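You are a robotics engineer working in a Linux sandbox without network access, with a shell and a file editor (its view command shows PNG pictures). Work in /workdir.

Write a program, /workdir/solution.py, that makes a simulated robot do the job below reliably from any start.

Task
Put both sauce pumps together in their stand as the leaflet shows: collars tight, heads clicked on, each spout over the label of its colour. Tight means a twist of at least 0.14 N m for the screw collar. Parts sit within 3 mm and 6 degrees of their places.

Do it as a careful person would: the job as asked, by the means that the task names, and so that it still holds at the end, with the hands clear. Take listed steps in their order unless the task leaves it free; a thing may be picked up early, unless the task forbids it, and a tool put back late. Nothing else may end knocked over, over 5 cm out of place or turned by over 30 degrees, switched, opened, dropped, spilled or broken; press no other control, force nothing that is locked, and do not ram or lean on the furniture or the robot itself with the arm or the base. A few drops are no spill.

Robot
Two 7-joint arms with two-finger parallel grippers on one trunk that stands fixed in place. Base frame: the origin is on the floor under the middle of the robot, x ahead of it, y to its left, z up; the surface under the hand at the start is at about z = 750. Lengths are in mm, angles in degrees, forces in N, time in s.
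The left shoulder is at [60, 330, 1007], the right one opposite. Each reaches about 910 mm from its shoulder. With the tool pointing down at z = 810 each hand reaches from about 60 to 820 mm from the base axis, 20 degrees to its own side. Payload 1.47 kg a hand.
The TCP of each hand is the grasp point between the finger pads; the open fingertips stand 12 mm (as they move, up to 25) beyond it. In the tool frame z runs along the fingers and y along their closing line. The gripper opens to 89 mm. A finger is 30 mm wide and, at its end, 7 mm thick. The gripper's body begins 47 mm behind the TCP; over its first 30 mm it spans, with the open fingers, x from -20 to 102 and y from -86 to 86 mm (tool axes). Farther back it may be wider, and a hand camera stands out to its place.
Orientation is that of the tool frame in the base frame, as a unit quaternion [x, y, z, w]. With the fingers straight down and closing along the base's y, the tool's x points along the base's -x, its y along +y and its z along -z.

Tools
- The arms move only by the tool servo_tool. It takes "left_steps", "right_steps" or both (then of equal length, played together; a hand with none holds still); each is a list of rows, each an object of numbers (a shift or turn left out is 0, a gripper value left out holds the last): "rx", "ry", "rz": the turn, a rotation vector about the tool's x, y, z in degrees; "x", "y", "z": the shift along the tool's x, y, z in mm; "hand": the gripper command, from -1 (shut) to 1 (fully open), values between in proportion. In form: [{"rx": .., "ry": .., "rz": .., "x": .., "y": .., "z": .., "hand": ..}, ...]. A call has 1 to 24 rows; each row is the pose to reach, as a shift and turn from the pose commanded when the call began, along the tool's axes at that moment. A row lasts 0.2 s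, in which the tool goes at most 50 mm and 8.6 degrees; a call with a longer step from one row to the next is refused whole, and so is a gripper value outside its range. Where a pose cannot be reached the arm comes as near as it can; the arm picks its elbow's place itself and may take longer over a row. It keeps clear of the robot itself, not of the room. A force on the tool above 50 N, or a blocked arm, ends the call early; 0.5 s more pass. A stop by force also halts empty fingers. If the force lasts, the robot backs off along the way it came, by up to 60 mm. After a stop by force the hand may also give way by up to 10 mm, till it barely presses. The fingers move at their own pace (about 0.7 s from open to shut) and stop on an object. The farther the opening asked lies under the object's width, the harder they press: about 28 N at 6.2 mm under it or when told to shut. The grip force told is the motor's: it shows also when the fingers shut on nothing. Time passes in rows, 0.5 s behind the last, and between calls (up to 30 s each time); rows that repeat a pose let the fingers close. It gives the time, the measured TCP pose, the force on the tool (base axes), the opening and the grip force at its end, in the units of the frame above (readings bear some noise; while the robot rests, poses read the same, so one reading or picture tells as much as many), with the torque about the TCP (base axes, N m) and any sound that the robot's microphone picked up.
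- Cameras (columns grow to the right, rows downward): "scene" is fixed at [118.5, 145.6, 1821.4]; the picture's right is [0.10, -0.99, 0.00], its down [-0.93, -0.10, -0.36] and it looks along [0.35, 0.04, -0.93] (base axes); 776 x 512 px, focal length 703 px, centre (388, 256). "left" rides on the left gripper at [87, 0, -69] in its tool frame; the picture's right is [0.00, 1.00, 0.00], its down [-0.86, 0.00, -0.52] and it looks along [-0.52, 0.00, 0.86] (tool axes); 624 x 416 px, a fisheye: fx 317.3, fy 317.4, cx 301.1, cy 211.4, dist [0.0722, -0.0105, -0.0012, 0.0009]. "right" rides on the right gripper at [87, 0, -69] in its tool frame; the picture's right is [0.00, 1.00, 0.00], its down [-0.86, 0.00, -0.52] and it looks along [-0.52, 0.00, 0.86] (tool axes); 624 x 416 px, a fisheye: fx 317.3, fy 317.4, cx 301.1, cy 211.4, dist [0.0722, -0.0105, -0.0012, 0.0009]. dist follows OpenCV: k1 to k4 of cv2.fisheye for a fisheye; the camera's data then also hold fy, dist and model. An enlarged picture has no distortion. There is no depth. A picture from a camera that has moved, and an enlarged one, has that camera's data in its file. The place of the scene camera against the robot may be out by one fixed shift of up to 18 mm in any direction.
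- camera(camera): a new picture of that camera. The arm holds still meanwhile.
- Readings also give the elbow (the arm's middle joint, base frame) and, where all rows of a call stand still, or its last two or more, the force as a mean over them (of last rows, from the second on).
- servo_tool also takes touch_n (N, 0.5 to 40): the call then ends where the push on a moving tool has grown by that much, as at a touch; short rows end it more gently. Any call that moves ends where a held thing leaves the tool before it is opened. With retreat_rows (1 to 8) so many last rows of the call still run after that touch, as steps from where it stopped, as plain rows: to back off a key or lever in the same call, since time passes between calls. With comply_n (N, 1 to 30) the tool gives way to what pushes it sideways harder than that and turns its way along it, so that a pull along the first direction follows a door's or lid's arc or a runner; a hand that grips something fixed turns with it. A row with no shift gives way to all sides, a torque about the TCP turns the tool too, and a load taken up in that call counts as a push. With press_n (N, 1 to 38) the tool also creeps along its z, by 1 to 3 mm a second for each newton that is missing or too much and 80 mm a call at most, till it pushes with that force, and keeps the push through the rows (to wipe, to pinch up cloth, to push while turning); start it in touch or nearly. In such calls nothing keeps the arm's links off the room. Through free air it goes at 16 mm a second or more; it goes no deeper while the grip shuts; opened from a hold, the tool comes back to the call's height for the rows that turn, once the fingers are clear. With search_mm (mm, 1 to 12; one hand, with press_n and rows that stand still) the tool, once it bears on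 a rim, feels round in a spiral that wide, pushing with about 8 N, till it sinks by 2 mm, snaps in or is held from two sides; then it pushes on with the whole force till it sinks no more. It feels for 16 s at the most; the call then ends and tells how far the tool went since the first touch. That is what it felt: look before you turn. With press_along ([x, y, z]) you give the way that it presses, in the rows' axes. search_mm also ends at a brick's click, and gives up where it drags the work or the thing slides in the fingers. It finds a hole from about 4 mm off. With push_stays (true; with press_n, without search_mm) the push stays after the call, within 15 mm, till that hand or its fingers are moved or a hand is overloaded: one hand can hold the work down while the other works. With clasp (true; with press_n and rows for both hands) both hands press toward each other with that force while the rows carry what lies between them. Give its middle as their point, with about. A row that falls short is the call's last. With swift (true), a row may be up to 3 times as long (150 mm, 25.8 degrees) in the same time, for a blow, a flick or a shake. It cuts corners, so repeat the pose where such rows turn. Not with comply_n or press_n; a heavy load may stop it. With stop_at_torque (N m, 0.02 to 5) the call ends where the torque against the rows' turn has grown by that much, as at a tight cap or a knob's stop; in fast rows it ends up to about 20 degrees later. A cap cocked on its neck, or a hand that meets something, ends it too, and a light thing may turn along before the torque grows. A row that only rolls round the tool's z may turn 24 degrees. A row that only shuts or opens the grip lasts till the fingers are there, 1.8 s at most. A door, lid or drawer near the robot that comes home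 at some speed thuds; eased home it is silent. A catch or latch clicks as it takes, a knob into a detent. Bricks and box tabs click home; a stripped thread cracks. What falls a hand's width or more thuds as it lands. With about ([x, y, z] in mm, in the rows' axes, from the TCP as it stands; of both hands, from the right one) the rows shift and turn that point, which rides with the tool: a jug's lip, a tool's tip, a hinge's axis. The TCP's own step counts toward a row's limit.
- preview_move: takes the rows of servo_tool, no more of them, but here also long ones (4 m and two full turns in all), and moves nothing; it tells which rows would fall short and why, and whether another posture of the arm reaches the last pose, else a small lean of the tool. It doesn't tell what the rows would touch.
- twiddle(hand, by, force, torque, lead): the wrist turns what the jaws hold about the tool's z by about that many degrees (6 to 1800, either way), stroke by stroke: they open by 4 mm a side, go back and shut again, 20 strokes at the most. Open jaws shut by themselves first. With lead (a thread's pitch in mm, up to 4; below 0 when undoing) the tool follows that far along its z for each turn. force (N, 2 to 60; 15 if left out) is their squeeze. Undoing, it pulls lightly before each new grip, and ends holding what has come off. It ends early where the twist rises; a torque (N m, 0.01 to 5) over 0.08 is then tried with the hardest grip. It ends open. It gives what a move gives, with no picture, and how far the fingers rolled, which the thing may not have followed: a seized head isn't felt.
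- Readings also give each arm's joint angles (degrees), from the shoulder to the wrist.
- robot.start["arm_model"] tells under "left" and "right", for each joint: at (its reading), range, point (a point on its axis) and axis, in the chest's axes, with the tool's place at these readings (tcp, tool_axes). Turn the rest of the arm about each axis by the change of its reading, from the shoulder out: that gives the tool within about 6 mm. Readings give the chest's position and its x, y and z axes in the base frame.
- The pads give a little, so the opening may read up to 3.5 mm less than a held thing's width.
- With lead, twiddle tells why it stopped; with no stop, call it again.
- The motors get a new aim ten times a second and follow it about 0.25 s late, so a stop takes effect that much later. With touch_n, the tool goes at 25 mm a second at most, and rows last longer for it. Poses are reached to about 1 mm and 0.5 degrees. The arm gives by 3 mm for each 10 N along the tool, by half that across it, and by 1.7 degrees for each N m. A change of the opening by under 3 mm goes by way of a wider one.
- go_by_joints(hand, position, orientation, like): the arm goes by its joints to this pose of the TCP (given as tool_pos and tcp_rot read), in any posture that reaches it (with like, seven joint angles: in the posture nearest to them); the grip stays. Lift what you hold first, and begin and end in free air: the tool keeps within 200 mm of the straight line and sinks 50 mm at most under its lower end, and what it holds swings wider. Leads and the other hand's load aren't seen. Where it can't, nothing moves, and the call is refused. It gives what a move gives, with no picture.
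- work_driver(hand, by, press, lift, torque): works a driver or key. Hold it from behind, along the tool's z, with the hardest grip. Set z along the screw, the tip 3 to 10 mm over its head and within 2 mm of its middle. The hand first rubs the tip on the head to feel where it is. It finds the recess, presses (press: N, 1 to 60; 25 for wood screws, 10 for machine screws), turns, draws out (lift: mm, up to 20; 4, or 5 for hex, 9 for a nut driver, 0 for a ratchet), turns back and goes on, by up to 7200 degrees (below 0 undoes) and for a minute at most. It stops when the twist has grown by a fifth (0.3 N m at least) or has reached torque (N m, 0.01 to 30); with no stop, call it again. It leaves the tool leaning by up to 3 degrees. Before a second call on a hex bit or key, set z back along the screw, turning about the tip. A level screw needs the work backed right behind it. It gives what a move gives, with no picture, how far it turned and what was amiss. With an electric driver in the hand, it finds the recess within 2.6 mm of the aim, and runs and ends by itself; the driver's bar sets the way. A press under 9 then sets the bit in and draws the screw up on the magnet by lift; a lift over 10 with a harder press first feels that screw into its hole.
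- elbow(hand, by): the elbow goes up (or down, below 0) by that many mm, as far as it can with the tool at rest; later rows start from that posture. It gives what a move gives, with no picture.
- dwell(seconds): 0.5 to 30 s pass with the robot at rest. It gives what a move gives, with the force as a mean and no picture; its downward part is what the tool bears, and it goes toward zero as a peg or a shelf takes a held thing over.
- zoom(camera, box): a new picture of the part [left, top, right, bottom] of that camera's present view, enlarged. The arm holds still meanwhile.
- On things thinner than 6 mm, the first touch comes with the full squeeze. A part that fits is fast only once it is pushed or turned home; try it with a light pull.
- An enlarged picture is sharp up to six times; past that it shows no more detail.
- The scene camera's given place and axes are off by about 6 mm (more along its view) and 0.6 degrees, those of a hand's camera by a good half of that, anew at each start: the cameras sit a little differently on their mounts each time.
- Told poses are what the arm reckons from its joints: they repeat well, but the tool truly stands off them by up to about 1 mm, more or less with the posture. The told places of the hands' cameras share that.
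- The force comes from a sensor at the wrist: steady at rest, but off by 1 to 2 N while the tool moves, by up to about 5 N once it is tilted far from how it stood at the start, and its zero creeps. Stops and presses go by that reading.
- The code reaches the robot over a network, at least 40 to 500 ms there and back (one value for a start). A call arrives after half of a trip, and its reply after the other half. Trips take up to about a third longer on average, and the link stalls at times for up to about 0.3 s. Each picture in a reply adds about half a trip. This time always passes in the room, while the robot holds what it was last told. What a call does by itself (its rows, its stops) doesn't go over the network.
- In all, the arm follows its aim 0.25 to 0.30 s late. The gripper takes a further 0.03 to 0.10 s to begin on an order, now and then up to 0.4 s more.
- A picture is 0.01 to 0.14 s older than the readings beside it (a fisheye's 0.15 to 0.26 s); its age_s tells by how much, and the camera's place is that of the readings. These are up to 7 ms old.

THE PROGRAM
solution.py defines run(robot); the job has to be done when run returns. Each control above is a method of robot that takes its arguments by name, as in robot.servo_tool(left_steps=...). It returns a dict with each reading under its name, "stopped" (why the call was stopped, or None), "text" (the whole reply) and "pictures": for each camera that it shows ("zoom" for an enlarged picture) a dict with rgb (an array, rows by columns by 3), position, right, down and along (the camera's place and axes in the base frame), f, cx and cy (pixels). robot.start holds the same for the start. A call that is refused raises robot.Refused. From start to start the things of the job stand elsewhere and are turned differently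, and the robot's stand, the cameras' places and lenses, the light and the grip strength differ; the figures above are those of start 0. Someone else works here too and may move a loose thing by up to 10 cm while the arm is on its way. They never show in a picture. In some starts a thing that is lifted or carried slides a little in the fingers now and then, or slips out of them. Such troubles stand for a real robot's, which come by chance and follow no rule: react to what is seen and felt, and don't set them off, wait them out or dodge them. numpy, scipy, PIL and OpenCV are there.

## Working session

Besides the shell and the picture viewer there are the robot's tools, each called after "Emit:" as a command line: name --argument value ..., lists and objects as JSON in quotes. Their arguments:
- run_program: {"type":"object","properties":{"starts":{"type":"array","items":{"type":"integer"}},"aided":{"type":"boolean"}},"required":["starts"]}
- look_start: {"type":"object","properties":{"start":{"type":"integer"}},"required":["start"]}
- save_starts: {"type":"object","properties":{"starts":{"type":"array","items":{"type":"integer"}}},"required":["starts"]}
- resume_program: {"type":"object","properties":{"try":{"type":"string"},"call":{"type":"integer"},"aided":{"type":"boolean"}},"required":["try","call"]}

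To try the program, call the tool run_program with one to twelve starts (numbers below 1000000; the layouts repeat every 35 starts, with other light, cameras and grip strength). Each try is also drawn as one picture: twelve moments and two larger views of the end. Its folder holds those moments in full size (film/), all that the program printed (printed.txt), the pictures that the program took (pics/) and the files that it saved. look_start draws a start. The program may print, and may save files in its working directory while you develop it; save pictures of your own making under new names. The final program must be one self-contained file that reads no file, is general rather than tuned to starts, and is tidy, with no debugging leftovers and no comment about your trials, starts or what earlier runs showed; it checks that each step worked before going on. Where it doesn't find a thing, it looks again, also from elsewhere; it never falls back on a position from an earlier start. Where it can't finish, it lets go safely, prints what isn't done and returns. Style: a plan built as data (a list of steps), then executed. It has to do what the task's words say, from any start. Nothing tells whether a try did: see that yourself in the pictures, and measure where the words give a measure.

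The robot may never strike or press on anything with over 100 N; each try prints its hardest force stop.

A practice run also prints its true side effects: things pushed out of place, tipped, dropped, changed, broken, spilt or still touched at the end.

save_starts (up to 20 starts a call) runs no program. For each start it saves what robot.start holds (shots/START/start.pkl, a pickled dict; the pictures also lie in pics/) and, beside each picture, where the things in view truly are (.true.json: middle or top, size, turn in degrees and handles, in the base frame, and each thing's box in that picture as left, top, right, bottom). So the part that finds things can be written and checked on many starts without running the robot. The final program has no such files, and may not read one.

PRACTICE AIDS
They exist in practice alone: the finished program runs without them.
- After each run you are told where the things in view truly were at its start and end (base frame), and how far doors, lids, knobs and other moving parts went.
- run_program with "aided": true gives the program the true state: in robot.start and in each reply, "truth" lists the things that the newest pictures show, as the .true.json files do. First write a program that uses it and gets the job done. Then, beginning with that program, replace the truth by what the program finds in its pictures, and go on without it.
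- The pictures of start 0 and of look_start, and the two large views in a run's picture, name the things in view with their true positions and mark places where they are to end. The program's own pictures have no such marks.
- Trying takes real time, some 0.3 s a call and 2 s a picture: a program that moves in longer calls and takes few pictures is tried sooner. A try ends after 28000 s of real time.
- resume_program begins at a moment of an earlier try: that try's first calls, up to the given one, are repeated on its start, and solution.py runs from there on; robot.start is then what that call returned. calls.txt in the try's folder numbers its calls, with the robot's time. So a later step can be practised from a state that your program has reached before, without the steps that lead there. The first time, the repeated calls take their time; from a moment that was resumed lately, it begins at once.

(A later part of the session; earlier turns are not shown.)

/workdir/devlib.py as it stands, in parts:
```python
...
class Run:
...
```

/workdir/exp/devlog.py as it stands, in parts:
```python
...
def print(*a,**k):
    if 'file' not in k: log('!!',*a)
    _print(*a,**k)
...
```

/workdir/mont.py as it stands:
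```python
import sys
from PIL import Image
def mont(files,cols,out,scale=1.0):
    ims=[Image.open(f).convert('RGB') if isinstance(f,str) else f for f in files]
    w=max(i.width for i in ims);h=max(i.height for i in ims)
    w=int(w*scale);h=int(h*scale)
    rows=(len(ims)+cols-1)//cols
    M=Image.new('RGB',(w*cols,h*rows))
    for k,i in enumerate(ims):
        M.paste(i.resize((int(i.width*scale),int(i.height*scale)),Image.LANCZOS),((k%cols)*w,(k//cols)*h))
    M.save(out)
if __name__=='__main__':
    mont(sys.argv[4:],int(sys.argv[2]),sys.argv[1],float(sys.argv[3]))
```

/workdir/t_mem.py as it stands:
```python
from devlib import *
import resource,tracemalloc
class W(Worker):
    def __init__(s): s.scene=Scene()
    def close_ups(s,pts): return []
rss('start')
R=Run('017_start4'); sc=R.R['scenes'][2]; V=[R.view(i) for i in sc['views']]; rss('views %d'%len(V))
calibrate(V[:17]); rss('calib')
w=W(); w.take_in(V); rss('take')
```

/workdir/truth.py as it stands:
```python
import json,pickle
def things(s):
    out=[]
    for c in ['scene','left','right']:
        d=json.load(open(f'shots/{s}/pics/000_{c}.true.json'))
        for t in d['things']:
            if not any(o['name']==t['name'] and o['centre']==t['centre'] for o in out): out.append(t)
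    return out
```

```bash
cd /workdir; cat src/k_skills.py
```

```text
# ---------------------------------------------------------------- moving about and looking

def anywhere(places):
    return np.ones(places.shape[:-1], bool)


class Worker:
    """The robot with what it knows of the scene."""

    def __init__(self, robot):
        self.robot, self.scene = robot, Scene()
        self.hands = [Hand(robot, "left"), Hand(robot, "right")]
        self.chance = np.random.default_rng(1)

    def travel(self, hand, target):
        """Bring the tool to a pose over the top of everything, with the other arm out of the way."""
        for other in self.hands:
            if other is not hand and not other.parked:
                self.park(other)
        self.cross(hand, target)

    def cross(self, hand, target):
        hand.parked = False
        joints = hand.chain.solve(target)[0][0]
        floor = self.scene.skyline(hand.arc(joints, 30)[:, :3, 3], 130) + (25 if hand.load else 60)
        start, end = hand.above(hand.pose, floor), hand.above(target, floor)
        if hand.miss(start) > 3:
            hand.glide(start)
        joints = hand.chain.solve(end, joints)[0][0]
        if hand.load or not hand.jump(end, joints):
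            hand.follow([hand.above(tool, floor) for tool in hand.arc(joints, 30)])
        if hand.miss(target) > 3:
            hand.glide(target)
        if hand.miss(target) > 15:
            raise Trouble(f"the {hand.side} arm fell short of its aim")

    def park(self, hand):
        side = 55 * hand.outward
        self.cross(hand, tool_pose(hand.chain.shoulder + 330 * heading(side) + 110 * Z, side - 90 * hand.outward))
        hand.parked = True

    def take_post(self, hand, tools):
        """Go to the first of some poses that the arm reaches well, to look from there; tells whether there is one."""
        reached = hand.chain.solve(np.array(tools))[1]
        reached &= [hand.bearing(carry(tool, -330 * Z))[1] > 230 for tool in tools]
        if reached.any():
            tool = tools[reached.argmax()]
            self.travel(hand, hand.above(tool, self.scene.skyline(tool[None, :3, 3], 130) + 30))
            if hand.gap > 5:
                hand.grip(0)
        return reached.any()

    def hands_for(self, place):
        """The hands, the handier one for a place first."""
        return sorted(self.hands, key=lambda hand: max(520, hand.bearing(place)[1]) + 100 * hand.parked)

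    def view_from(self, eyes):
        """Wide pictures downward from near these places."""
        views, nearest = [], [min(self.hands, key=lambda hand: hand.bearing(eye)[1]) for eye in eyes]
        for hand in sorted(self.hands, key=lambda hand: hand.parked):
            waiting = [eye for eye, other in zip(eyes, nearest) if other is hand]
            while waiting:
                eye = waiting.pop(np.linalg.norm(np.array(waiting) - hand.pose[:3, 3], axis=1).argmin())
                side, way = 1 if len(views) // 2 % 2 else -1, hand.bearing(eye)[0]
                tools = [camera_pose(eye - back * heading(way), way + side * turn, pitch) for back in (0, 50, 100)
                         for turn, pitch in ((60, 25), (90, 20), (120, 15), (40, 25), (20, 30), (0, 40))]
                if self.take_post(hand, tools):
                    views.append(hand.zoom((0, -0.2), 0.8))
        return views

    def close_ups(self, points):
        """Enlarged pictures of some points, from either side."""
        views, centre = [], points.mean(axis=0)
        hand = self.hands_for(centre)[0]
        for side in (-1, 1):
            tools = [tool_pose((0, 0, 0), hand.bearing(centre)[0] + side * turn, pitch)
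                     for turn, pitch in ((70, 0), (110, 0), (140, -10), (40, 15), (150, -20), (15, 35))]
            if self.take_post(hand, [moved(tool, centre - carry(tool @ MOUNT, (0, -30, 290))) for tool in tools]):
                views.append(hand.look_at(points, 30))
        return views

    def survey(self):
        """Look over the whole table: first near the robot, then round the parts found, then beyond them."""
        grid = np.array([(320 + 165 * i, 190 * (j + i % 2 / 2), 0) for i in range(-2, 5) for j in range(-5, 7)])
        grid += self.chance.uniform(-22, 22, grid.shape) * (1, 1, 0)
        distance = np.min([np.linalg.norm((grid - hand.chain.shoulder)[:, :2], axis=1) for hand in self.hands], axis=0)
        scene, views, unseen = self.scene, [], (distance > 240) & (distance < 900)
        area = scene.area
        for margin, height in ((0, 1130), (100, 1130), (230, 1190))[area is not None:]:
            if area is None:
                wanted = (grid[:, 0] > 250) & (distance < 470 + margin) & (np.abs(grid[:, 1] - 50) < 600)
            else:
                wanted = inside(area, grid) > -margin
            views += self.view_from(grid[wanted & unseen] + height * Z)
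            unseen &= ~wanted
            if scene.area is None and margin <= 100:
                calibrate(views)
                scene.stand, scene.loose = None, []
            self.take_in(views, rough=margin == 0)
            if scene.area is None and len(scene.parts) > 2:
                area = np.vstack([part.corners[:, :2] for part in scene.parts])
            if margin and not scene.missing():
                break
        if not scene.stand:
            raise Trouble("the stand was not found")
        if scene.area is None:
            scene.area, scene.mats = area, find_mats(views, area)

    def look_round(self, place):
        """Look again at all that lies near a place."""
        first = self.chance.uniform(0, 72)
        views = self.view_from([place * (1, 1, 0) + 115 * heading(first + 72 * k) + 1090 * Z for k in range(5)])
        if len(views) > 2:
            self.take_in(views, lambda places: np.linalg.norm(places[..., :2] - place[:2], axis=-1) < 190)

    def take_in(self, views, concerned=anywhere, rough=False):
        """Bring the scene up to date from wide pictures, and look closer at what they leave in doubt."""
        scene, volume = self.scene, Volume(views)
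        scene.renew_clutter(volume.cloud, concerned)
        self.find_stand(volume, views, concerned)
        hints = []
        for part in [part for part in scene.loose if concerned(part.middle) and len(views_of(part.middle, views)) > 2]:
            scene.loose.remove(part)
            seen = identify(part.kind, part.frame, views_of(part.middle, views), scene.parts)
            unmoved = seen.belief > 0.8 and np.linalg.norm(seen.middle - part.middle) < 4 and abs(seen.tilt - part.tilt) < 15
            (scene.loose if unmoved else hints).append(seen)
        hints += [examine(part.kind, part.frame, views_of(part.middle, views), (2, 2, 3, 2, 2, 3), scene.parts)
                  for part in scene.open_seats() if part.kind in scene.missing() and part.kind.name not in SUNK]
        for ways in ("likely",) if rough else ("likely", "unlikely"):
            for kind, count in scene.missing().items():
                for rests in getattr(kind, ways) * (kind is not KINDS["stand"]):
                    hints += candidates(volume, views, kind, rests, count + 2, scene.parts)
            self.accept(hints, SEEN if rough else PLAIN if scene.area is None and ways == "likely" else np.inf)
            hints = []
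        scene.renew_clutter(volume.cloud, concerned)

    def find_stand(self, volume, views, concerned):
        scene, kind, seen = self.scene, KINDS["stand"], []
        if scene.stand:
            near = views_of(scene.stand.middle, views)
            if len(near) < 3 or not concerned(scene.stand.middle):
                return
            seen = [identify(kind, scene.stand.frame, near, scene.fitted)]
        if not seen or seen[0].belief < SEEN:
            seen += candidates(volume, views, kind, LEVEL, 3, [])
        best = max(seen, key=by_merit, default=None)
        if best and best.belief >= SEEN:
            scene.place_stand(best.frame)

    def accept(self, hints, plain):
        """Take the best of some possible parts into the scene, as far as their kinds are missing."""
        scene, refuted = self.scene, []
        for part in sorted(hints, key=by_merit, reverse=True):
            alike = [other for other in refuted if other.kind is part.kind]
            possible = part.belief >= POSSIBLE and part.corners[:, 2].min() > TABLE - 6
            if not possible or part.kind not in scene.missing() or any(map(part.overlaps, scene.parts + alike)):
                continue
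            if part.belief >= plain:
                scene.loose.append(part)
            elif plain > SEEN and len(alike) < 2:
                seen = scrutinise(part, self.close_ups(part.corners), scene.parts)
                scene.loose.append(seen) if seen.belief >= NEAR else refuted.append(part)

    def refit(self, part, views, slack, anchor=None, blockers=None):
        """The part as the views show it: near where it is thought to be, or else farther off."""
        blockers = self.scene.others(part) if blockers is None else blockers
        near = examine(part.kind, part.frame, views, slack, blockers, 4, anchor)
        rivals = [examine(part.kind, part.frame, views, 2.5 * np.array(slack), blockers, 10, anchor)]
        rivals += [examine(part.kind, near.frame @ twin, views, slack, blockers, 4, anchor) for twin in part.kind.twins[:2]]
        return max([near] + rivals, key=lambda seen: seen.belief * (1.1 if seen is near else 1))

    def track(self, part, views):
        """Correct a loose part's pose; gives the move by which it was out."""
        seen = self.refit(part, views, (1.5, 1.5, 1.5, 2, 2, 2))
        if seen.belief < NEAR or belief_in(seen.kind, seen.frame, views[-1:], self.scene.others(part)) < SEEN:
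            self.scene.loose.remove(part)
            raise Trouble(f"the {part.kind.name} is not where it was thought to be", part.middle)
        move, part.frame = part.kind.displacement(part.frame, seen.frame), seen.frame
        return move

    def track_load(self, hand, view):
        """Correct the load's pose in the fingers."""
        anchor = hand.pose @ shift(z=finger_tip(hand.gap) - 6)
        seen = self.refit(Part(hand.load.kind, hand.held), [view], (1.5, 0.4, 1.2, 1, 3, 2), anchor, ())
        if seen.belief < SEEN:
            raise Trouble(f"the {seen.kind.name} does not lie in the fingers as it should")
        hand.load.frame = inverse(hand.pose) @ seen.frame

    def track_fitted(self, part, views):
        """Correct the pose of the stand or of a part in it, and take the rest along; gives the part's move."""
        scene, top = self.scene, part.shape.corners[:, 2].max()
        if part.kind.name == "plunger":
            part.frame = next(scene.seat("plunger", colour) for colour, pump in scene.pumps.items() if part in pump.values())
            seen = self.refit(part, views, (0.4, 0.4, 0.6, 1.5, 1.5, 1), aligned(part.frame) @ shift(z=6))
        else:
            seen = self.refit(part, views, (1.5, 1.5, 0.6, 0.3, 0.3, 1), aligned(part.frame) @ shift(z=top))
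        if seen.belief < SEEN:
            raise Trouble(f"the {part.kind.name} is not where it was thought to be", scene.stand.middle)
        move = part.kind.displacement(part.frame, seen.frame)
        if part is scene.stand:
            scene.place_stand(seen.frame)
            return move
        if part.kind.name != "plunger":
            scene.place_stand(moved(scene.stand.frame, (seen.frame - part.frame)[:3, 3] * (1, 1, 0)))
        part.frame = seen.frame
        return move


# ---------------------------------------------------------------- handling the parts

TOUCH = 4.0
FEELING = [(0, 0, 0), (1.2, 0, 0), (-1.2, 0, 0), (0, 1.1, 2), (0, -1.1, -2), (2.4, 0, -3), (-2.4, 0, 3)]
MOST_GRASPS = 6
TWIST = 0.25  # N m
THREAD = 7.0  # how far a collar sinks till it is tight


def tool_for(hand, frame):
    """The tool's pose that brings the load to a pose."""
    nominal = frame @ hand.load.grasp
    return hand.load.kind.displacement(nominal @ hand.load.frame, frame) @ nominal


def lowest_tip(hand, tool):
    return carry(tool, fingertips([hand.load.width])[0])[:, 2].min()


class Fitter(Worker):
    """The robot's skills with the pumps' parts."""

    def __init__(self, robot):
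        super().__init__(robot)
        self.failed = []  # grasps that did not work

    def close_in(self, hand, part, tool, width, track):
        """Come in round a part with open fingers, looking on the way."""
        views = []
        self.travel(hand, hand.above(tool @ shift(z=-HOVER), TABLE + 125))
        hand.grip(width + OPENING + 8)
        for back in (HOVER, 40):
            aim = hand.above(tool @ shift(z=-back), TABLE)
            if views and hand.glide(aim, 10, touch_n=TOUCH)["stopped"]:
                raise Trouble(f"something is in the way of the {part.kind.name}", part.middle)
            views.append(hand.look_at(part.corners, 12))
            tool = track(part, views) @ tool
        soles = carry(tool, fingertips([width])[0])
        tool = moved(tool, np.clip(1.2 - (soles[:, 2] - self.scene.ground(soles)).min(), 0, 2) * Z)
        hand.grip(width + OPENING)
        hand.follow(straight(hand.pose, tool @ shift(z=-30), 5) + straight(tool @ shift(z=-30), tool, 4), touch_n=TOUCH)
        if hand.miss(tool) > 4:
            raise Trouble(f"the fingers did not get round the {part.kind.name}", part.middle)
        return tool

    def pinch(self, hand, part, width):
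        hand.grip(0)
        if not -4.5 < hand.gap - width < 3.5:
            raise Trouble(f"the fingers did not close well on the {part.kind.name}", part.middle)

    def draw_back(self, hand, width):
        """Open the fingers and take them away."""
        hand.grip(width + OPENING)
        hand.glide(hand.above(hand.pose @ shift(z=-70), TABLE), 15)

    def pick(self, move):
        hand, part = move.hand, move.part
        grasp = inverse(squared(part)) @ move.tool
        self.failed.append(move.tool)
        tool = self.close_in(hand, part, move.tool, move.width, self.track)
        self.pinch(hand, part, move.width)
        self.scene.loose.remove(part)
        self.failed.pop()
        centred = shift(y=-(inverse(hand.pose) @ tool)[1, 3]) @ inverse(hand.pose) @ part.frame
        hand.load = Load(part.kind, centred, grasp=grasp, width=move.width, origin=squared(part))
        hand.glide(moved(hand.pose, 25 * Z), 8)

    def let_go(self, hand):
        """Give up the load; gives the part, where it was let go."""
        part, width, hand.load = Part(hand.load.kind, hand.held), hand.load.width, None
        self.scene.loose.append(part)
        self.draw_back(hand, width)
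        return part

    def set_down(self, hand, frame):
        """Set the load down on the table."""
        self.travel(hand, tool_for(hand, moved(frame, 25 * Z)))
        view = hand.look_at(carry(hand.held, hand.load.shape.corners), 10)
        with contextlib.suppress(Trouble):
            self.track_load(hand, view)
        hand.glide(tool_for(hand, moved(frame, 8 * Z)), 5, touch_n=TOUCH)
        hand.glide(tool_for(hand, moved(frame, -6 * Z)), 1.5, touch_n=3)
        part = self.let_go(hand)
        if 3 < part.tilt < 45:
            part.frame = shift(*frame[:2, 3], self.scene.ground(frame[None, :3, 3])[0]) @ aligned(pose(frame[:3, :3]))
        return part

    def line_up(self, hand, name, colour, tool_at, entry):
        """Bring the load over its seat, and see how both truly stand."""
        scene, views, guides = self.scene, [], self.scene.guides(name, colour)
        self.travel(hand, hand.above(tool_at(entry - 45), scene.skyline(guides[0].middle[None], 120) + 20))
        for depth in (None, entry - 9):
            if depth and hand.glide(tool_at(depth), 10, touch_n=TOUCH)["stopped"]:
                raise Trouble(f"something is in the way of the {name}", scene.stand.middle)
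            rim = carry(scene.mouth(name, colour), hand.load.shape.corners * (1, 1, 0))
            view = hand.look_at(np.vstack([carry(hand.held, hand.load.shape.corners), rim]), 14)
            views.append(view.behind(hand.load))
            self.track_load(hand, view)
            for guide in guides:
                self.track_fitted(guide, views)

    def insert(self, hand, name, colour, target):
        """Take the load to its seat and let it go there."""
        scene, seat = self.scene, SEATS[name]
        variant = inverse(scene.seat(name, colour)) @ target
        stem = scene.pumps[colour]["plunger"] if name == "collar" else None
        entry = SEATS["plunger"].depth - SEATS["head"].rim if stem else 0

        def tool_at(depth, trial=(0, 0, 0)):
            mouth = scene.mouth(name, colour)
            aside = trial[0] * np.cross(hand.pose[:3, 1], -Z) + trial[1] * hand.pose[:3, 1]
            if stem:
                aside += (scene.mouth("head", colour) - mouth)[:3, 3] * np.clip((-depth - 4) / 10, 0, 1)
            return tool_for(hand, moved(mouth @ shift(z=-depth) @ spin(Z, trial[2]) @ variant, aside * (1, 1, 0)))

        def depth_now():
            return -(inverse(scene.mouth(name, colour)) @ hand.held @ inverse(variant))[2, 3]

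        for _ in range(2):
            self.line_up(hand, name, colour, tool_at, entry)
            room = lowest_tip(hand, tool_at(0)) - scene.mouth(name, colour)[2, 3] - seat.tips
            if room < seat.depth - seat.drop - 5:
                raise Trouble(f"the {name} sits too deep in the fingers")
            last = room if seat.drop and room < seat.depth + 3 else seat.depth + 3
            enough, start = min(last, seat.depth) - 3, min(entry, last) - 4
            for trial in FEELING:
                hand.glide(tool_at(start, trial), 5)
                depths = [start]
                while depths[-1] < last:
                    slow = depths[-1] < entry + 8 or depths[-1] > last - 12 or stem
                    depths.append(min(last, depths[-1] + (2 if slow else 5)))
                hand.follow([tool_at(depth, trial) for depth in depths], touch_n=TOUCH)
                if (name == "head" and depth_now() > 2.5 and self.click(hand)) or depth_now() >= enough:
                    return self.let_go(hand)
                start = max(depth_now() - 3, entry - 4) if name != "head" else -4
            if depth_now() >= 20:
                return self.let_go(hand)
        raise Trouble(f"the {name} did not go in")

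    def click(self, hand):
        """Press the head in the fingers down on its stem; tells whether it was heard to click."""
        down = -self.scene.stand.frame[:3, 2]
        reply = hand.glide(moved(hand.pose, 30 * down), 1.5, touch_n=20)
        hand.glide(moved(hand.pose, -2 * down))
        return any(sound in reply["text"] for sound in ("snap", "click"))

    def bore_is_blue(self, colour):
        """Look straight down a barrel: its wall mirrors the ball, unless the spring is in between."""
        scene = self.scene
        eye = carry(scene.mouth("ball", colour), 165 * Z)
        for hand in self.hands_for(eye):
            ways = (60, 20), (-60, 20), (100, 15), (-100, 15), (30, 25), (0, 25), (0, 35)
            if self.take_post(hand, [camera_pose(eye, hand.bearing(eye)[0] + turn, pitch) for turn, pitch in ways]):
                view = hand.look_at(carry(scene.mouth("ball", colour), 20 * circle(8)))
                self.track_fitted(scene.pumps[colour]["barrel"], [view])
                rings = carry(scene.mouth("ball", colour), np.array([7.8 * circle(48), 12.3 * circle(48)]))
                wall, rim = np.log(np.median(sample(view.rgb, view.project(rings)[0]), axis=1) + 5)
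                return (wall - rim) @ (-1, 0, 1) > 0.45
        raise Trouble("the barrel cannot be looked into")

    def is_seated(self, name, colour):
        """Whether a part is in this seat; one that is not accounted for may have gone down the barrel."""
        scene, kind = self.scene, kind_for(name, colour)
        if name in scene.pumps[colour]:
            return True
        if name in SUNK and kind in scene.missing() and self.bore_is_blue(colour) == (name == "ball"):
            scene.loose.append(Part(kind, scene.seat(name, colour)))
        for part in (part for part in scene.loose if part.kind is kind):
            if (np.abs(scene.misfit(part, name, colour)) <= SEATS[name].tolerance).all():
                scene.install(part, name, colour)
                return True
        return False

    def fit_part(self, name, colour):
        """Find a part and put it in its seat, taking it anew on the way where that is needed."""
        scene, kind = self.scene, kind_for(name, colour)
        for _ in range(MOST_GRASPS):
            if self.is_seated(name, colour):
                return
            options = [next_move(scene, self.hands, part, name, colour, self.failed)
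                       for part in scene.loose if part.kind is kind]
            options = [option for option in options if option[0]]
            if not options:
                raise Lost(f"no {kind.name} is in sight that can be taken")
            move, final = min(options, key=lambda option: option[0].cost)
            self.pick(move)
            part = self.insert(move.hand, name, colour, move.target) if final else self.set_down(move.hand, move.target)
            if final and name in SUNK:
                scene.loose.remove(part)
            elif final and name == "head":
                scene.install(part, name, colour)
            else:
                part.frame = scene.seat(name, colour) if final and name == "plunger" else part.frame
                self.track(part, [move.hand.look_at(part.corners, 12)])
        raise Trouble(f"the {name} would not stay in its seat")

    def reach_round(self, part, height, width, yaws):
        """Put the fingers of the handier hand round a fitted part from straight above; gives that hand."""
        centre = aligned(part.frame, self.scene.stand.frame[:3, 2])
        tools = np.array([centre @ tool_pose((0, 0, height + finger_tip(width)), yaw) for yaw in yaws])
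        options = []
        for hand in self.hands:
            joints, reached = hand.chain.solve(tools)
            options += [(hand.stretch(tool) / 10 + abs(q[6]), hand, tool) for q, tool in zip(joints[reached], tools[reached])]
        if not options:
            raise Trouble(f"the {part.kind.name} is out of reach")
        _, hand, tool = min(options, key=lambda option: option[0])
        tool = self.close_in(hand, part, tool, width, self.track_fitted)
        hand.glide(aligned(tool, -centre[:3, 2]))
        return hand

    def tighten(self, colour):
        """Screw a collar down till it is tight; one that binds on the way is undone, to be put on anew."""
        self.fit_part("collar", colour)
        scene, collar = self.scene, self.scene.pumps[colour]["collar"]
        hand, rolled = self.reach_round(collar, 4, 37.2, ALL_ROUND), 0.0
        for _ in range(3):
            reply = hand.checked(self.robot.twiddle(hand=hand.side, by=720, force=20, torque=TWIST, lead=2), True)
            rolled += reply["fingers rolled"]
            if reply["stopped"]:
                break
        sunk = min(rolled / 180, THREAD + scene.misfit(collar, "collar", colour)[2])
        collar.frame = collar.frame @ shift(z=-sunk)
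        self.draw_back(hand, 37.2)
        views = [hand.look_at(collar.corners, 16)]
        for part in (scene.pumps[colour]["barrel"], collar):
            self.track_fitted(part, views)
        low = scene.misfit(collar, "collar", colour)[2] < 2 - THREAD
        if low and "torque" in (reply["stopped"] or ""):
            return
        if not low:
            hand = self.reach_round(collar, 4, 37.2, ALL_ROUND)
            hand.checked(self.robot.twiddle(hand=hand.side, by=-min(rolled + 180, 1260), force=40, lead=-2), True)
            self.draw_back(hand, 37.2)
            collar.frame = scene.seat("collar", colour)
        raise Trouble("the collar did not go down tight")

    def aim_spout(self, colour):
        """See where a spout points, and turn the head till it is over its label."""
        scene, head = self.scene, self.scene.pumps[colour]["head"]
        for _ in range(4):
            views = self.close_ups(np.vstack([scene.stand.corners, head.corners]))
            for part in (scene.stand, scene.pumps[colour]["collar"], head):
                self.track_fitted(part, views)
            error = scene.misfit(head, "head", colour)[5]
            if abs(error) < 2.5:
                return
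            hand = self.reach_round(head, 11, 32.9, (0, 180))
            self.pinch(hand, head, 32.9)
            error = scene.misfit(head, "head", colour)[5]
            hand.glide(hand.pose @ spin(Z, error))
            head.frame = head.frame @ spin(Z, -error)
            self.draw_back(hand, 32.9)
        raise Trouble("the spout would not stay over its label")
```

```bash
cd /workdir; ls runs; for d in runs/019*; do echo $d; tail -n 3 $d/printed.txt | cut -c1-300; done; cat lg.sh devlib.py dev.py showfit.py t_take.py t_mem.py; free -m; nproc; df -h . | tail -1
```

```text
002_start1
004_start1
005_start1
006_start2
007_start14
007_start2
007_start20
008_start2
009_start2
010_start2
011_start2
012_start2
013_start2
014_start2
015_start35
015_start55
016_start21
017_start3
017_start4
017_start5
018_start0
018_start1
018_start10
018_start14
018_start18
018_start2
018_start20
018_start21
018_start24
018_start4
018_start5
018_start9
019_start10
019_start14
019_start18
019_start20
019_start21
019_start9
runs/019_start10
While trying to tighten the collar of the green pump: the collar is out of reach.
Not done: tighten the collar of the green pump; fit the head of the red pump; fit the head of the green pump; see that the red spout is over its label; see that the green spout is over its label
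sim 1214.8 real 1583 cpu 83 calls 546 views 106
runs/019_start14
While trying to fit the jar of the green pump: no jar is in sight that can be taken.
Not done: fit the jar of the green pump; fit the lid of the red pump; fit the lid of the green pump; fit the barrel of the red pump; fit the barrel of the green pump; fit the ball of the red pump; fit the ball of the green pump; fit the spring of the red pump; fit the spring of the green pump; fit t
sim 1567.1 real 2305 cpu 490 calls 682 views 187
runs/019_start18
While trying to fit the spring of the green pump: no spring is in sight that can be taken.
Not done: fit the spring of the green pump; fit the plunger of the red pump; fit the plunger of the green pump; fit the collar of the red pump; tighten the collar of the red pump; fit the collar of the green pump; tighten the collar of the green pump; fit the head of the red pump; fit the head of th
sim 1665.1 real 2292 cpu 323 calls 756 views 171
runs/019_start20
While trying to see that the red spout is over its label: the collar is not where it was thought to be.
Both pumps are put together.
sim 1485.4 real 2337 cpu 239 calls 742 views 160
runs/019_start21
While trying to see that the red spout is over its label: the collar is not where it was thought to be.
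Not done: see that the red spout is over its label; see that the green spout is over its label
sim 2233.6 real 2946 cpu 196 calls 1023 views 215
runs/019_start9
While trying to fit the jar of the red pump: the jar is not where it was thought to be.
Both pumps are put together.
sim 1190.1 real 1645 cpu 95 calls 596 views 119
#!/bin/bash
# lg.sh run from-pattern nlines
sed -e 's/ (left hand): the force on the tool changed by as much as was asked.*/ TOUCH/; s/ (right hand): the force on the tool changed by as much as was asked.*/ TOUCH/; s/servo_tool //; s/truetilt/tt/' runs/$1/log.txt | grep -v '\] gap [0-9.]* \[\]$' | grep -m1 -A${3:-40} -- "$2" | cut -c1-200 | tr -s ' '
import dev,pickle,time,sys,os,json
globals().update(dev.load())
from PIL import Image,ImageDraw
from mont import mont
np.set_printoptions(precision=2,suppress=True,linewidth=200)
def loadviews(run,name='views.pkl'):
    R=pickle.load(open(f'runs/{run}/{name}','rb'))
    st=pickle.load(open('shots/0/start.pkl','rb'))
    lens={s:Lens(st['pictures'][s]) for s in ('left','right')}
    out=[]
    for r in R:
        v=View.__new__(View); v.__dict__.update(r); v.lens=lens[r['side']]; out.append(v)
    return out,lens
def overlay(view,items,text='',crop=None,size=500,gain=1.0):
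    k=2
    im=cv2.resize(np.clip(255*(view.rgb/255.)**(1/gain),0,255).astype('u1'),None,fx=k,fy=k,interpolation=cv2.INTER_CUBIC); allp=[]
    for shape,frame,col in items:
        hubs,pl,ways,n=outline_from(shape,frame,view.eye,view.own_solids)
        if not len(pl): continue
        px=(view.project(pl)[0]+.5)*k-.5; allp.append(px)
    if crop and allp:
        P=np.vstack(allp); c=(P.min(0)+P.max(0))/2; h=np.ptp(P,axis=0).max()/2*crop
    else: c=np.array([624.,624]); h=624
    s=size/(2*h); M=np.array([[s,0,size/2-s*c[0]],[0,s,size/2-s*c[1]]])
    im=cv2.warpAffine(cv2.GaussianBlur(im,(0,0),max(.1,.4/s)),M,(size,size))
    for px,(_,_,col) in zip(allp,items):
        for p in px@M[:,:2].T+M[:,2]: cv2.circle(im,(int(p[0]*8),int(p[1]*8)),8,col,-1,cv2.LINE_AA,3)
    im=Image.fromarray(im); ImageDraw.Draw(im).text((4,4),text,fill=(255,255,0),font_size=15); return im
from truth import things
NAMES={'pump stand':'stand','sauce jar':'jar','jar lid':'lid','pump barrel':'barrel','valve ball':'ball','pump spring':'spring','pump plunger':'plunger','screw collar':'collar','red pump head':'red head','green pump head':'green head'}
def dataset(run):
    V,lens=loadviews(run); V=[v for v in V if v.tag=='survey']
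    f=f'runs/{run}/off.pkl'
    if not os.path.exists(f):
        t0=time.time(); ok=calibrate(V); print('calib',ok,time.time()-t0,[(l.offset[:3,3],turn_of(l.offset)) for l in lens.values()])
        pickle.dump({s:l.offset for s,l in lens.items()},open(f,'wb'))
    for s,o in pickle.load(open(f,'rb')).items(): lens[s].offset=o
    T=things(int(run.split('start')[1])%35)
    if os.path.exists(f'runs/{run}/truth.pkl'):
        for t in pickle.load(open(f'runs/{run}/truth.pkl','rb')):
            if not any(o['name']==t['name'] and np.linalg.norm(np.subtract(o['centre'],t['centre']))<8 for o in T): T.append(t)
    return V,[dict(t,name=NAMES[t['name']]) for t in T if t['name'] in NAMES],T
import glob
class Run:
    def __init__(s,name):
        s.name=name; s.R=pickle.load(open(f'runs/{name}/rec.pkl','rb')); s.lens={k:Lens(d) for k,d in s.R['lens'].items()}
        for k,o in s.R['offsets'].items(): s.lens[k].offset=o
        s.files=sorted(glob.glob(f'runs/{name}/pics/*_zoom.png'),key=lambda f:int(os.path.basename(f).split('_')[0])); s.cache={}
    def view(s,i,behind=False):
        if i not in s.cache:
            r=s.R['views'][i]; v=View.__new__(View); v.__dict__.update(r); v.lens=s.lens[r['side']]; v.index=i
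            v.rgb=np.array(Image.open(s.files[i]).convert('RGB')); s.cache[i]=v
        v=s.cache[i]
        return v.behind(unpack(v.load)) if behind and v.load else v
    def fit(s,k):
        f=dict(s.R['fits'][k]); f['views']=[s.view(i,b) for i,b in zip(f['views'],f['behind'])]
        f['guess'],f['result']=unpack(f['guess']),unpack(f['result']); f['blockers']=[unpack(p) for p in f['blockers']]; return f
    def scene(s,d):
        S=Scene(); S.stand=d['stand'] and unpack(d['stand']); S.loose=[unpack(p) for p in d['loose']]; S.pumps={c:{n:unpack(p) for n,p in q.items()} for c,q in d['pumps'].items()}
        S.clutter,S.mats,S.area=d['clutter'].astype(float),d['mats'],d['area']; return S
def unpack(p): return Part(KINDS[p[0]],p[1],p[2])
def sheet(ims,cols=4,out='v/a.png'):
    w,h=ims[0].size; W=Image.new('RGB',(w*min(cols,len(ims)),h*((len(ims)+cols-1)//cols)))
    for i,im in enumerate(ims): W.paste(im,(w*(i%cols),h*(i//cols)))
    W.save(out)
import glob,os
def load(upto='z'):
    g={'__name__':'__main__'}
    for f in sorted(glob.glob('/workdir/src/*.py')):
        if os.path.basename(f)[0]<=upto: exec(compile(open(f).read(),f,'exec'),g)
    g.pop('__name__')
    return g
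from devlib import *
ims=[]
for a in sys.argv[1:]:
    if 'start' in a: R=Run(a); continue
    if a[0]=='v': ims.append(overlay(R.view(int(a[1:])),[],f'{R.name} {a}',size=440)); continue
    f=R.fit(int(a)); r=f['result']
    ims.append(overlay(f['views'][-1],[(r.shape,r.frame,(0,255,0))],f'{R.name} fit{a} {r.kind.name} {r.belief:.2f}',crop=1.5,size=440))
sheet(ims)
from devlib import *
class W(Worker):
    def __init__(s): s.scene=Scene()
    def close_ups(s,pts): print('   closer',pts.mean(0)); return []
for run in sys.argv[1:]:
    R=Run(run.split(':')[0]); sc=R.R['scenes'][int(run.split(':')[1])]; V=[R.view(i) for i in sc['views']]
    T=[dict(t,name=NAMES[t['name']]) for t in things(int(R.name.split('start')[1])%35) if t['name'] in NAMES]
    w=W(); t0=time.time(); w.take_in(V)
    def d(p):
        c=[np.linalg.norm(p.middle-t['centre']) for t in T if t['name']==p.kind.name]; return f"{p.kind.name[:5]}:{p.belief:.1f}(t{p.tilt:.0f}){'' if c and min(c)<8 else '?'}"
    print(run,f'{time.time()-t0:.0f}s',' '.join(map(d,w.scene.parts)),{k.name:n for k,n in w.scene.missing().items()})
from devlib import *
import resource,tracemalloc
class W(Worker):
    def __init__(s): s.scene=Scene()
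    def close_ups(s,pts): return []
rss('start')
R=Run('017_start4'); sc=R.R['scenes'][2]; V=[R.view(i) for i in sc['views']]; rss('views %d'%len(V))
calibrate(V[:17]); rss('calib')
w=W(); w.take_in(V); rss('take')
               total        used        free      shared  buff/cache   available
Mem:            3984         286        3786          13          73        3698
Swap:              0           0           0
2
/dev/vda        252G  3.3G   78G   4% /
```

```bash
cd /workdir; python3 t_mem.py; cat t_plan.py; cat t_reach.py
```

```text
start peak 99 now 100 MB 0.6 s
views 29 peak 149 now 150 MB 0.9 s
calib peak 373 now 341 MB 6.6 s
take peak 550 now 389 MB 52.1 s
from devlib import *
class FakeRobot:
    def __init__(s,n): s.start=pickle.load(open(f'shots/{n%35}/start.pkl','rb'))
def load_scene(run):
    d=pickle.load(open(f'runs/{run}/scene.pkl','rb')); S=Scene()
    P=[Part(KINDS[n],f) for n,f in d['parts']]; S.stand=P[0]; S.loose=P[1:]; S.clutter=d['clutter']; S.mats=d['mats']; S.area=d['area']
    for p in S.loose:
        if p.kind.name=='ball': p.frame=shift(*(p.middle-7*Z))
    return S
def desc(m,part):
    if m is None: return 'None'
    g=inverse(part.frame)@m.tool; t=m.target@inverse(squared(part))@m.tool
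    return f'{m.cost:.1f} {m.hand.side} tilt {angle(m.tool[:3,2],-Z):.0f}->{angle(t[:3,2],-Z):.0f} tip {carry(g,[0,0,finger_tip(m.width)]).round(1)} to {m.target[:3,3].round()}'
if __name__=='__main__':
  for run in sys.argv[1:]:
    S=load_scene(run); R=FakeRobot(int(run.split('start')[1])); H=[Hand(R,'left'),Hand(R,'right')]
    for name in SEATS:
        for colour in POCKETS:
            c=[p for p in S.loose if p.kind is kind_for(name,colour)]
            if not c: continue
            p=c[0]; t0=time.time(); n=len(grasps_of(p.kind)[0]); t1=time.time()
            for k in range(4):
                t1=time.time(); m,direct=next_move(S,H,p,name,colour,[])
                if not direct or k or m is None or m.cost>3: print(f'{name} {p.middle.round()} t{p.tilt:.0f} {time.time()-t1:.1f}s |',direct,desc(m,p))
                if direct or m is None: break
                p.frame=m.target
            S.loose.remove(p); S.pumps[colour][name]=Part(p.kind,mouth_of(S,name,colour)@shift(z=-SEATS[name].depth))
from devlib import *
st=pickle.load(open('shots/0/start.pkl','rb'))
chest=pose(np.array(st["chest axes"],float).T,st["chest position"])
c=Chain(st['arm_model']['left'],chest); print(np.array(st['arm_model']['left']['range']).T, c.shoulder, c.points)
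rng=np.random.default_rng(0)
T=np.array([tool_pose((*(c.shoulder[:2]+heading(rng.uniform(-40,40))[:2]*rng.uniform(550,950)),rng.uniform(770,1050)),rng.uniform(0,360),rng.uniform(-55,55)) for _ in range(2000)])
t0=time.time(); q,ok=c.solve(T); print(time.time()-t0,ok.mean())
for L in (200,230,260,290,320):
  for dz in (0,):
    d=np.linalg.norm(T[:,:3,3]-L*T[:,:3,2]-c.points[1]-dz*Z,axis=1); print(L,d[ok].max().round(),np.percentile(d[~ok],[1,10,20]).round(),(d[~ok]<d[ok].max()).mean().round(2))
for e in (34,28,24,20,15,10):
    j=np.array([[0,60,0,e,0,60,0.]]); f,p,a=c.forward(j); print(e,np.linalg.norm(p[0,5]-c.points[1]).round(1),end='; ')
```

```bash
cd /workdir; ./lg.sh 019_start9 "== fit the head of the red" 110
```

```text
 1067 #526 == fit the head of the red pump
 1067 #526 pick red head [434.9 10. 763. ] t0 cost 2.7 right tilt 15 yaw 134 tip [3.1 0.8 9.8] w32.9
 1080 #533 fit115 v107 red head b=3.42 d=[-1. 0.5 -0.4] r=[ 0. -0.2 -0.1] tilt 0.4 err [-0.1 0.5 0.5] tt 0
 1086 #536 fit116 v108 red head b=3.37 d=[-0.1 -0. -0.1] r=[-0.2 0. -0.1] tilt 0.5 err [-0.2 0.5 0.5] tt 0
 1092 #540 gap 31.6 sq 27.5
 1092 #540 insert head red [557.1 126.7 893.5]
 1098 #544 fit117 v109 held red head b=2.81 d=[ 0.2 -0.1 -0.2] r=[ 0. -0.1 0.5] tilt 0.2 err [-0.2 -0.7 -0.8] tt 1
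 1098 #544 fit118 v109 collar b=1.72 d=[-2.2 0.9 -0.2] r=[-0. 0. 0.] tilt 1.0 err [-0.9 -0.5 1.1] tt 0
 1098 #544 fit119 v109 plunger b=2.33 d=[ 0.2 -0. 0.1] r=[ 0. 0.4 -0. ] tilt 0.4 err [-0.3 -0.6 0. ] tt 0
 1102 #547 fit120 v110 held red head b=2.56 d=[-0.2 -0. -0.4] r=[ 0.1 -0.2 0.1] tilt 0.3 err [-0.3 0.2 -0.1] tt 1
 1102 #547 fit121 v110 collar b=1.60 d=[-0.4 0.1 -0.2] r=[-0. 0. 0.] tilt 1.0 err [-1.3 -0.3 1. ] tt 0
 1102 #547 fit122 v110 plunger b=2.18 d=[ 0.4 -0.1 0.1] r=[ 0.2 0.7 -0. ] tilt 0.7 err [-0.6 -0.6 0. ] tt 0
 1105 #549 . [546. 126. 933.2] F [0. 1. 0.2] gap 31.6 ['stopped in row 9 : TOUCH']
 1110 #550 . [547.8 126.3 926.4] F [0. 0.8 1.1] gap 31.6 ['heard: snap', 'stopped in row 20 : TOUCH']
 1112 #551 let_go foot [555.3 127.5 894.4]
 1115 #553 install head red misfit [-0.5 -0.2 0.8 -0.2 -0.4 -0.5]
 1115 #553 == fit the head of the green pump
 1115 #553 pick green head [ 401.3 -332.4 770. ] t0 cost 0.8 right tilt 0 yaw -53 tip [ 0. -0. 11.] w32.9
 1124 #559 fit123 v111 green head b=3.17 d=[-0.1 -0.2 0.1] r=[ 0. -0. 0.2] tilt 0.4 
 1130 #562 fit124 v112 green head b=3.08 d=[ 0.1 -0. 0.2] r=[0.1 0.1 0.1] tilt 0.2 
 1136 #566 gap 31.6 sq 27.6
 1136 #566 insert head green [547.5 37.6 893.5]
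 1143 #570 fit125 v113 held green head b=2.54 d=[-0.3 -0.1 0. ] r=[0.1 0.1 1. ] tilt 0.3 
 1143 #570 fit126 v113 collar b=1.47 d=[ 2.4 -0.7 -0.2] r=[ 0. -0. 0.] tilt 0.7 err [1.4 0.2 0.9] tt 0
 1143 #570 fit127 v113 plunger b=2.48 d=[-0.2 0.3 0. ] r=[-0.4 -0.3 0. ] tilt 0.6 err [ 0.8 -0.2 -0.1] tt 0
 1147 #573 fit128 v114 held green head b=2.86 d=[ 0.2 -0.3 -0.2] r=[-0.1 0.1 0.2] tilt 0.3 
 1147 #573 fit129 v114 collar b=1.54 d=[ 0.2 -0.3 -0.1] r=[ 0. -0. 0.] tilt 0.7 err [ 1.6 -0.1 0.7] tt 0
 1147 #573 fit130 v114 plunger b=2.44 d=[-0.3 0.4 0.1] r=[-0.6 -0.5 0. ] tilt 0.8 err [ 1. -0.3 -0. ] tt 0
 1151 #575 . [551.1 35.8 935.4] F [-0.1 0.6 -0.3] gap 31.6 ['stopped in row 8 : TOUCH']
 1155 #576 . [552.5 36.4 928.8] F [-0.9 0.5 2. ] gap 31.6 ['heard: snap', 'stopped in row 17 : TOUCH']
 1156 #577 let_go foot [550.5 36.5 894. ]
 1158 #579 install head green misfit [ 0.1 -0.4 0.6 -0. -0.5 -0. ]
 1158 #579 == see that the red spout is over its label
 1174 #588 fit131 v116 stand b=1.80 d=[ 0.3 -0.1 -0.3] r=[-0. 0.1 0. ] tilt 0.1 err [ 1.5 -0.8 -0.3] tt 0
 1174 #588 fit132 v116 collar b=1.26 d=[-1.6 0.7 -0.1] r=[-0. 0. 0.] tilt 1.0 err [ 1. -0.7 0.8] tt 0
 1174 #588 fit133 v116 red head b=2.12 d=[-1. 0.6 1.5] r=[-0.2 0.8 0.2] tilt 1.1 err [ 0.6 -0.2 -0.3] tt 4
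 1174 #588 spout red [-0.6 -0.2 1.2 -0. -1.1 -0.3] collar [-0.1 -0.4 -6.6 -0.8 0.6 1.7]
 1174 #588 == see that the green spout is over its label
 1184 #594 fit134 v118 stand b=1.50 d=[ 2.9 -1.1 -0.1] r=[-0. -0. 0.] tilt 0.0 err [ 1.6 -0.6 -0.1] tt 0
 1184 #594 fit135 v118 collar b=1.37 d=[-0.5 -0.3 0.1] r=[-0. -0. -0.] tilt 0.7 err [ 1.5 -0.3 0.8] tt 0
 1184 #594 fit136 v118 green head b=2.57 d=[-0.2 -0.1 0.4] r=[ 0. -0. -0.2] tilt 0.5 
 1184 #594 spout green [ 0.1 -0.4 0.4 -0. -0.5 -0.2] collar [-0.7 0.3 -6.6 0.5 -0.6 -0.7]
 1190 #596 !! Both pumps are put together.
```

```bash
cd /workdir; ls runs/019_start9; python3 - <<'E'
from devlib import *
for run in ('019_start9','019_start20','019_start21'):
    R=Run(run)
    print(run)
    for i in range(len(R.R['views'])-12,len(R.R['views'])):
        t=R.R['views'][i]['truth']
        print(i,[(x['name'][:12],x['centre'],x['tilt'],x.get('turn')) for x in t if 'head' in x['name'] or 'plunger' in x['name']])
print(R.R['views'][-1]['truth'][0])
E
```

```text
calls.txt
film
film.png
log.txt
pics
printed.txt
rec.pkl
solution.py
019_start9
107 [('pump plunger', [550.0, 36.0, 871.0], 0, None), ('pump plunger', [555.0, 128.0, 871.0], 0, None), ('red pump hea', [434.0, 10.0, 762.0], 0, None)]
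108 [('pump plunger', [550.0, 36.0, 871.0], 0, None), ('pump plunger', [555.0, 128.0, 871.0], 0, None), ('red pump hea', [434.0, 10.0, 762.0], 0, None)]
109 [('pump plunger', [550.0, 36.0, 871.0], 0, None), ('pump plunger', [555.0, 128.0, 871.0], 0, None), ('red pump hea', [535.0, 128.0, 963.0], 1, None)]
110 [('pump plunger', [550.0, 36.0, 871.0], 0, None), ('pump plunger', [555.0, 128.0, 871.0], 0, None), ('red pump hea', [532.0, 128.0, 926.0], 1, None)]
111 [('pump plunger', [550.0, 36.0, 871.0], 0, None), ('pump plunger', [554.0, 128.0, 871.0], 1, None), ('red pump hea', [532.0, 129.0, 908.0], 4, None)]
112 [('pump plunger', [550.0, 36.0, 871.0], 0, None), ('pump plunger', [554.0, 128.0, 871.0], 1, None), ('red pump hea', [532.0, 129.0, 908.0], 4, None)]
113 [('pump plunger', [550.0, 36.0, 871.0], 0, None), ('pump plunger', [554.0, 128.0, 871.0], 1, None), ('red pump hea', [532.0, 129.0, 908.0], 4, None)]
114 [('pump plunger', [550.0, 36.0, 871.0], 0, None), ('pump plunger', [554.0, 128.0, 871.0], 1, None), ('red pump hea', [532.0, 129.0, 908.0], 4, None)]
115 [('pump plunger', [550.0, 36.0, 871.0], 1, None), ('pump plunger', [554.0, 128.0, 871.0], 1, None), ('red pump hea', [532.0, 129.0, 908.0], 4, None)]
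116 [('pump plunger', [550.0, 36.0, 871.0], 1, None), ('pump plunger', [554.0, 128.0, 871.0], 1, None), ('red pump hea', [532.0, 129.0, 908.0], 4, None)]
117 [('pump plunger', [550.0, 36.0, 871.0], 1, None), ('pump plunger', [554.0, 128.0, 871.0], 1, None), ('red pump hea', [532.0, 129.0, 908.0], 4, None)]
118 [('pump plunger', [550.0, 36.0, 871.0], 1, None), ('pump plunger', [554.0, 128.0, 871.0], 1, None), ('red pump hea', [532.0, 129.0, 908.0], 4, None)]
019_start20
148 [('pump plunger', [345.0, 427.0, 871.0], 1, None), ('pump plunger', [400.0, 501.0, 871.0], 0, None), ('red pump hea', [364.0, 413.0, 906.0], 0, None)]
149 [('pump plunger', [345.0, 427.0, 871.0], 1, None), ('pump plunger', [401.0, 502.0, 871.0], 1, None), ('red pump hea', [364.0, 413.0, 906.0], 0, None)]
150 [('pump plunger', [345.0, 427.0, 871.0], 1, None), ('pump plunger', [401.0, 502.0, 871.0], 1, None), ('red pump hea', [364.0, 413.0, 906.0], 0, None)]
151 [('pump plunger', [345.0, 427.0, 871.0], 1, None), ('pump plunger', [401.0, 502.0, 871.0], 1, None), ('red pump hea', [364.0, 413.0, 906.0], 0, None)]
152 [('pump plunger', [345.0, 427.0, 871.0], 1, None), ('pump plunger', [401.0, 502.0, 871.0], 1, None), ('red pump hea', [364.0, 413.0, 906.0], 0, None)]
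153 [('pump plunger', [345.0, 427.0, 871.0], 1, None), ('pump plunger', [401.0, 502.0, 871.0], 1, None), ('red pump hea', [364.0, 413.0, 906.0], 0, None)]
154 [('pump plunger', [345.0, 427.0, 871.0], 1, None), ('pump plunger', [401.0, 502.0, 871.0], 1, None), ('red pump hea', [364.0, 413.0, 906.0], 0, None)]
155 [('pump plunger', [345.0, 427.0, 871.0], 1, None), ('pump plunger', [401.0, 502.0, 871.0], 1, None), ('red pump hea', [364.0, 413.0, 906.0], 0, None)]
156 [('pump plunger', [345.0, 427.0, 871.0], 1, None), ('pump plunger', [401.0, 502.0, 871.0], 1, None), ('red pump hea', [364.0, 413.0, 906.0], 0, None)]
157 [('pump plunger', [345.0, 427.0, 871.0], 1, None), ('pump plunger', [401.0, 502.0, 871.0], 1, None), ('red pump hea', [364.0, 413.0, 906.0], 0, None)]
158 [('pump plunger', [345.0, 427.0, 871.0], 1, None), ('pump plunger', [401.0, 502.0, 871.0], 1, None), ('red pump hea', [364.0, 413.0, 906.0], 0, None)]
159 [('pump plunger', [345.0, 427.0, 871.0], 1, None), ('pump plunger', [401.0, 502.0, 871.0], 1, None), ('red pump hea', [364.0, 413.0, 906.0], 0, None)]
019_start21
203 [('pump plunger', [510.0, 263.0, 871.0], 1, None), ('pump plunger', [416.0, 272.0, 871.0], 1, None), ('red pump hea', [413.0, 249.0, 906.0], 1, None)]
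204 [('pump plunger', [510.0, 263.0, 871.0], 1, None), ('pump plunger', [416.0, 272.0, 871.0], 1, None), ('red pump hea', [413.0, 249.0, 906.0], 1, None)]
205 [('pump plunger', [510.0, 263.0, 871.0], 1, None), ('pump plunger', [416.0, 272.0, 871.0], 1, None), ('red pump hea', [413.0, 249.0, 906.0], 1, None)]
206 [('pump plunger', [510.0, 263.0, 871.0], 1, None), ('pump plunger', [416.0, 272.0, 871.0], 1, None), ('red pump hea', [413.0, 249.0, 906.0], 1, None)]
207 [('pump plunger', [510.0, 263.0, 871.0], 1, None), ('pump plunger', [416.0, 272.0, 871.0], 1, None), ('red pump hea', [413.0, 249.0, 906.0], 1, None)]
208 [('pump plunger', [510.0, 263.0, 871.0], 1, None), ('pump plunger', [416.0, 272.0, 871.0], 1, None), ('red pump hea', [413.0, 249.0, 906.0], 1, None)]
209 [('pump plunger', [510.0, 263.0, 871.0], 1, None), ('pump plunger', [416.0, 272.0, 871.0], 1, None), ('red pump hea', [413.0, 249.0, 906.0], 1, None)]
210 [('pump plunger', [510.0, 263.0, 871.0], 1, None), ('pump plunger', [416.0, 272.0, 871.0], 1, None), ('red pump hea', [413.0, 249.0, 906.0], 1, None)]
211 [('pump plunger', [510.0, 263.0, 871.0], 1, None), ('pump plunger', [416.0, 272.0, 871.0], 1, None), ('red pump hea', [413.0, 249.0, 906.0], 1, None)]
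212 [('pump plunger', [510.0, 263.0, 871.0], 1, None), ('pump plunger', [416.0, 272.0, 871.0], 1, None), ('red pump hea', [413.0, 249.0, 906.0], 1, None)]
213 [('pump plunger', [510.0, 263.0, 871.0], 1, None), ('pump plunger', [416.0, 272.0, 871.0], 1, None), ('red pump hea', [413.0, 249.0, 906.0], 1, None)]
214 [('pump plunger', [510.0, 263.0, 871.0], 1, None), ('pump plunger', [416.0, 272.0, 871.0], 1, None), ('red pump hea', [413.0, 249.0, 906.0], 1, None)]
{'name': 'pump stand', 'centre': [462.0, 268.0, 774.0], 'size': [190.0, 124.0, 48.0], 'yaw': -7.0, 'tilt': 0, 'foot_top_z': [750.0, 798.0]}
```

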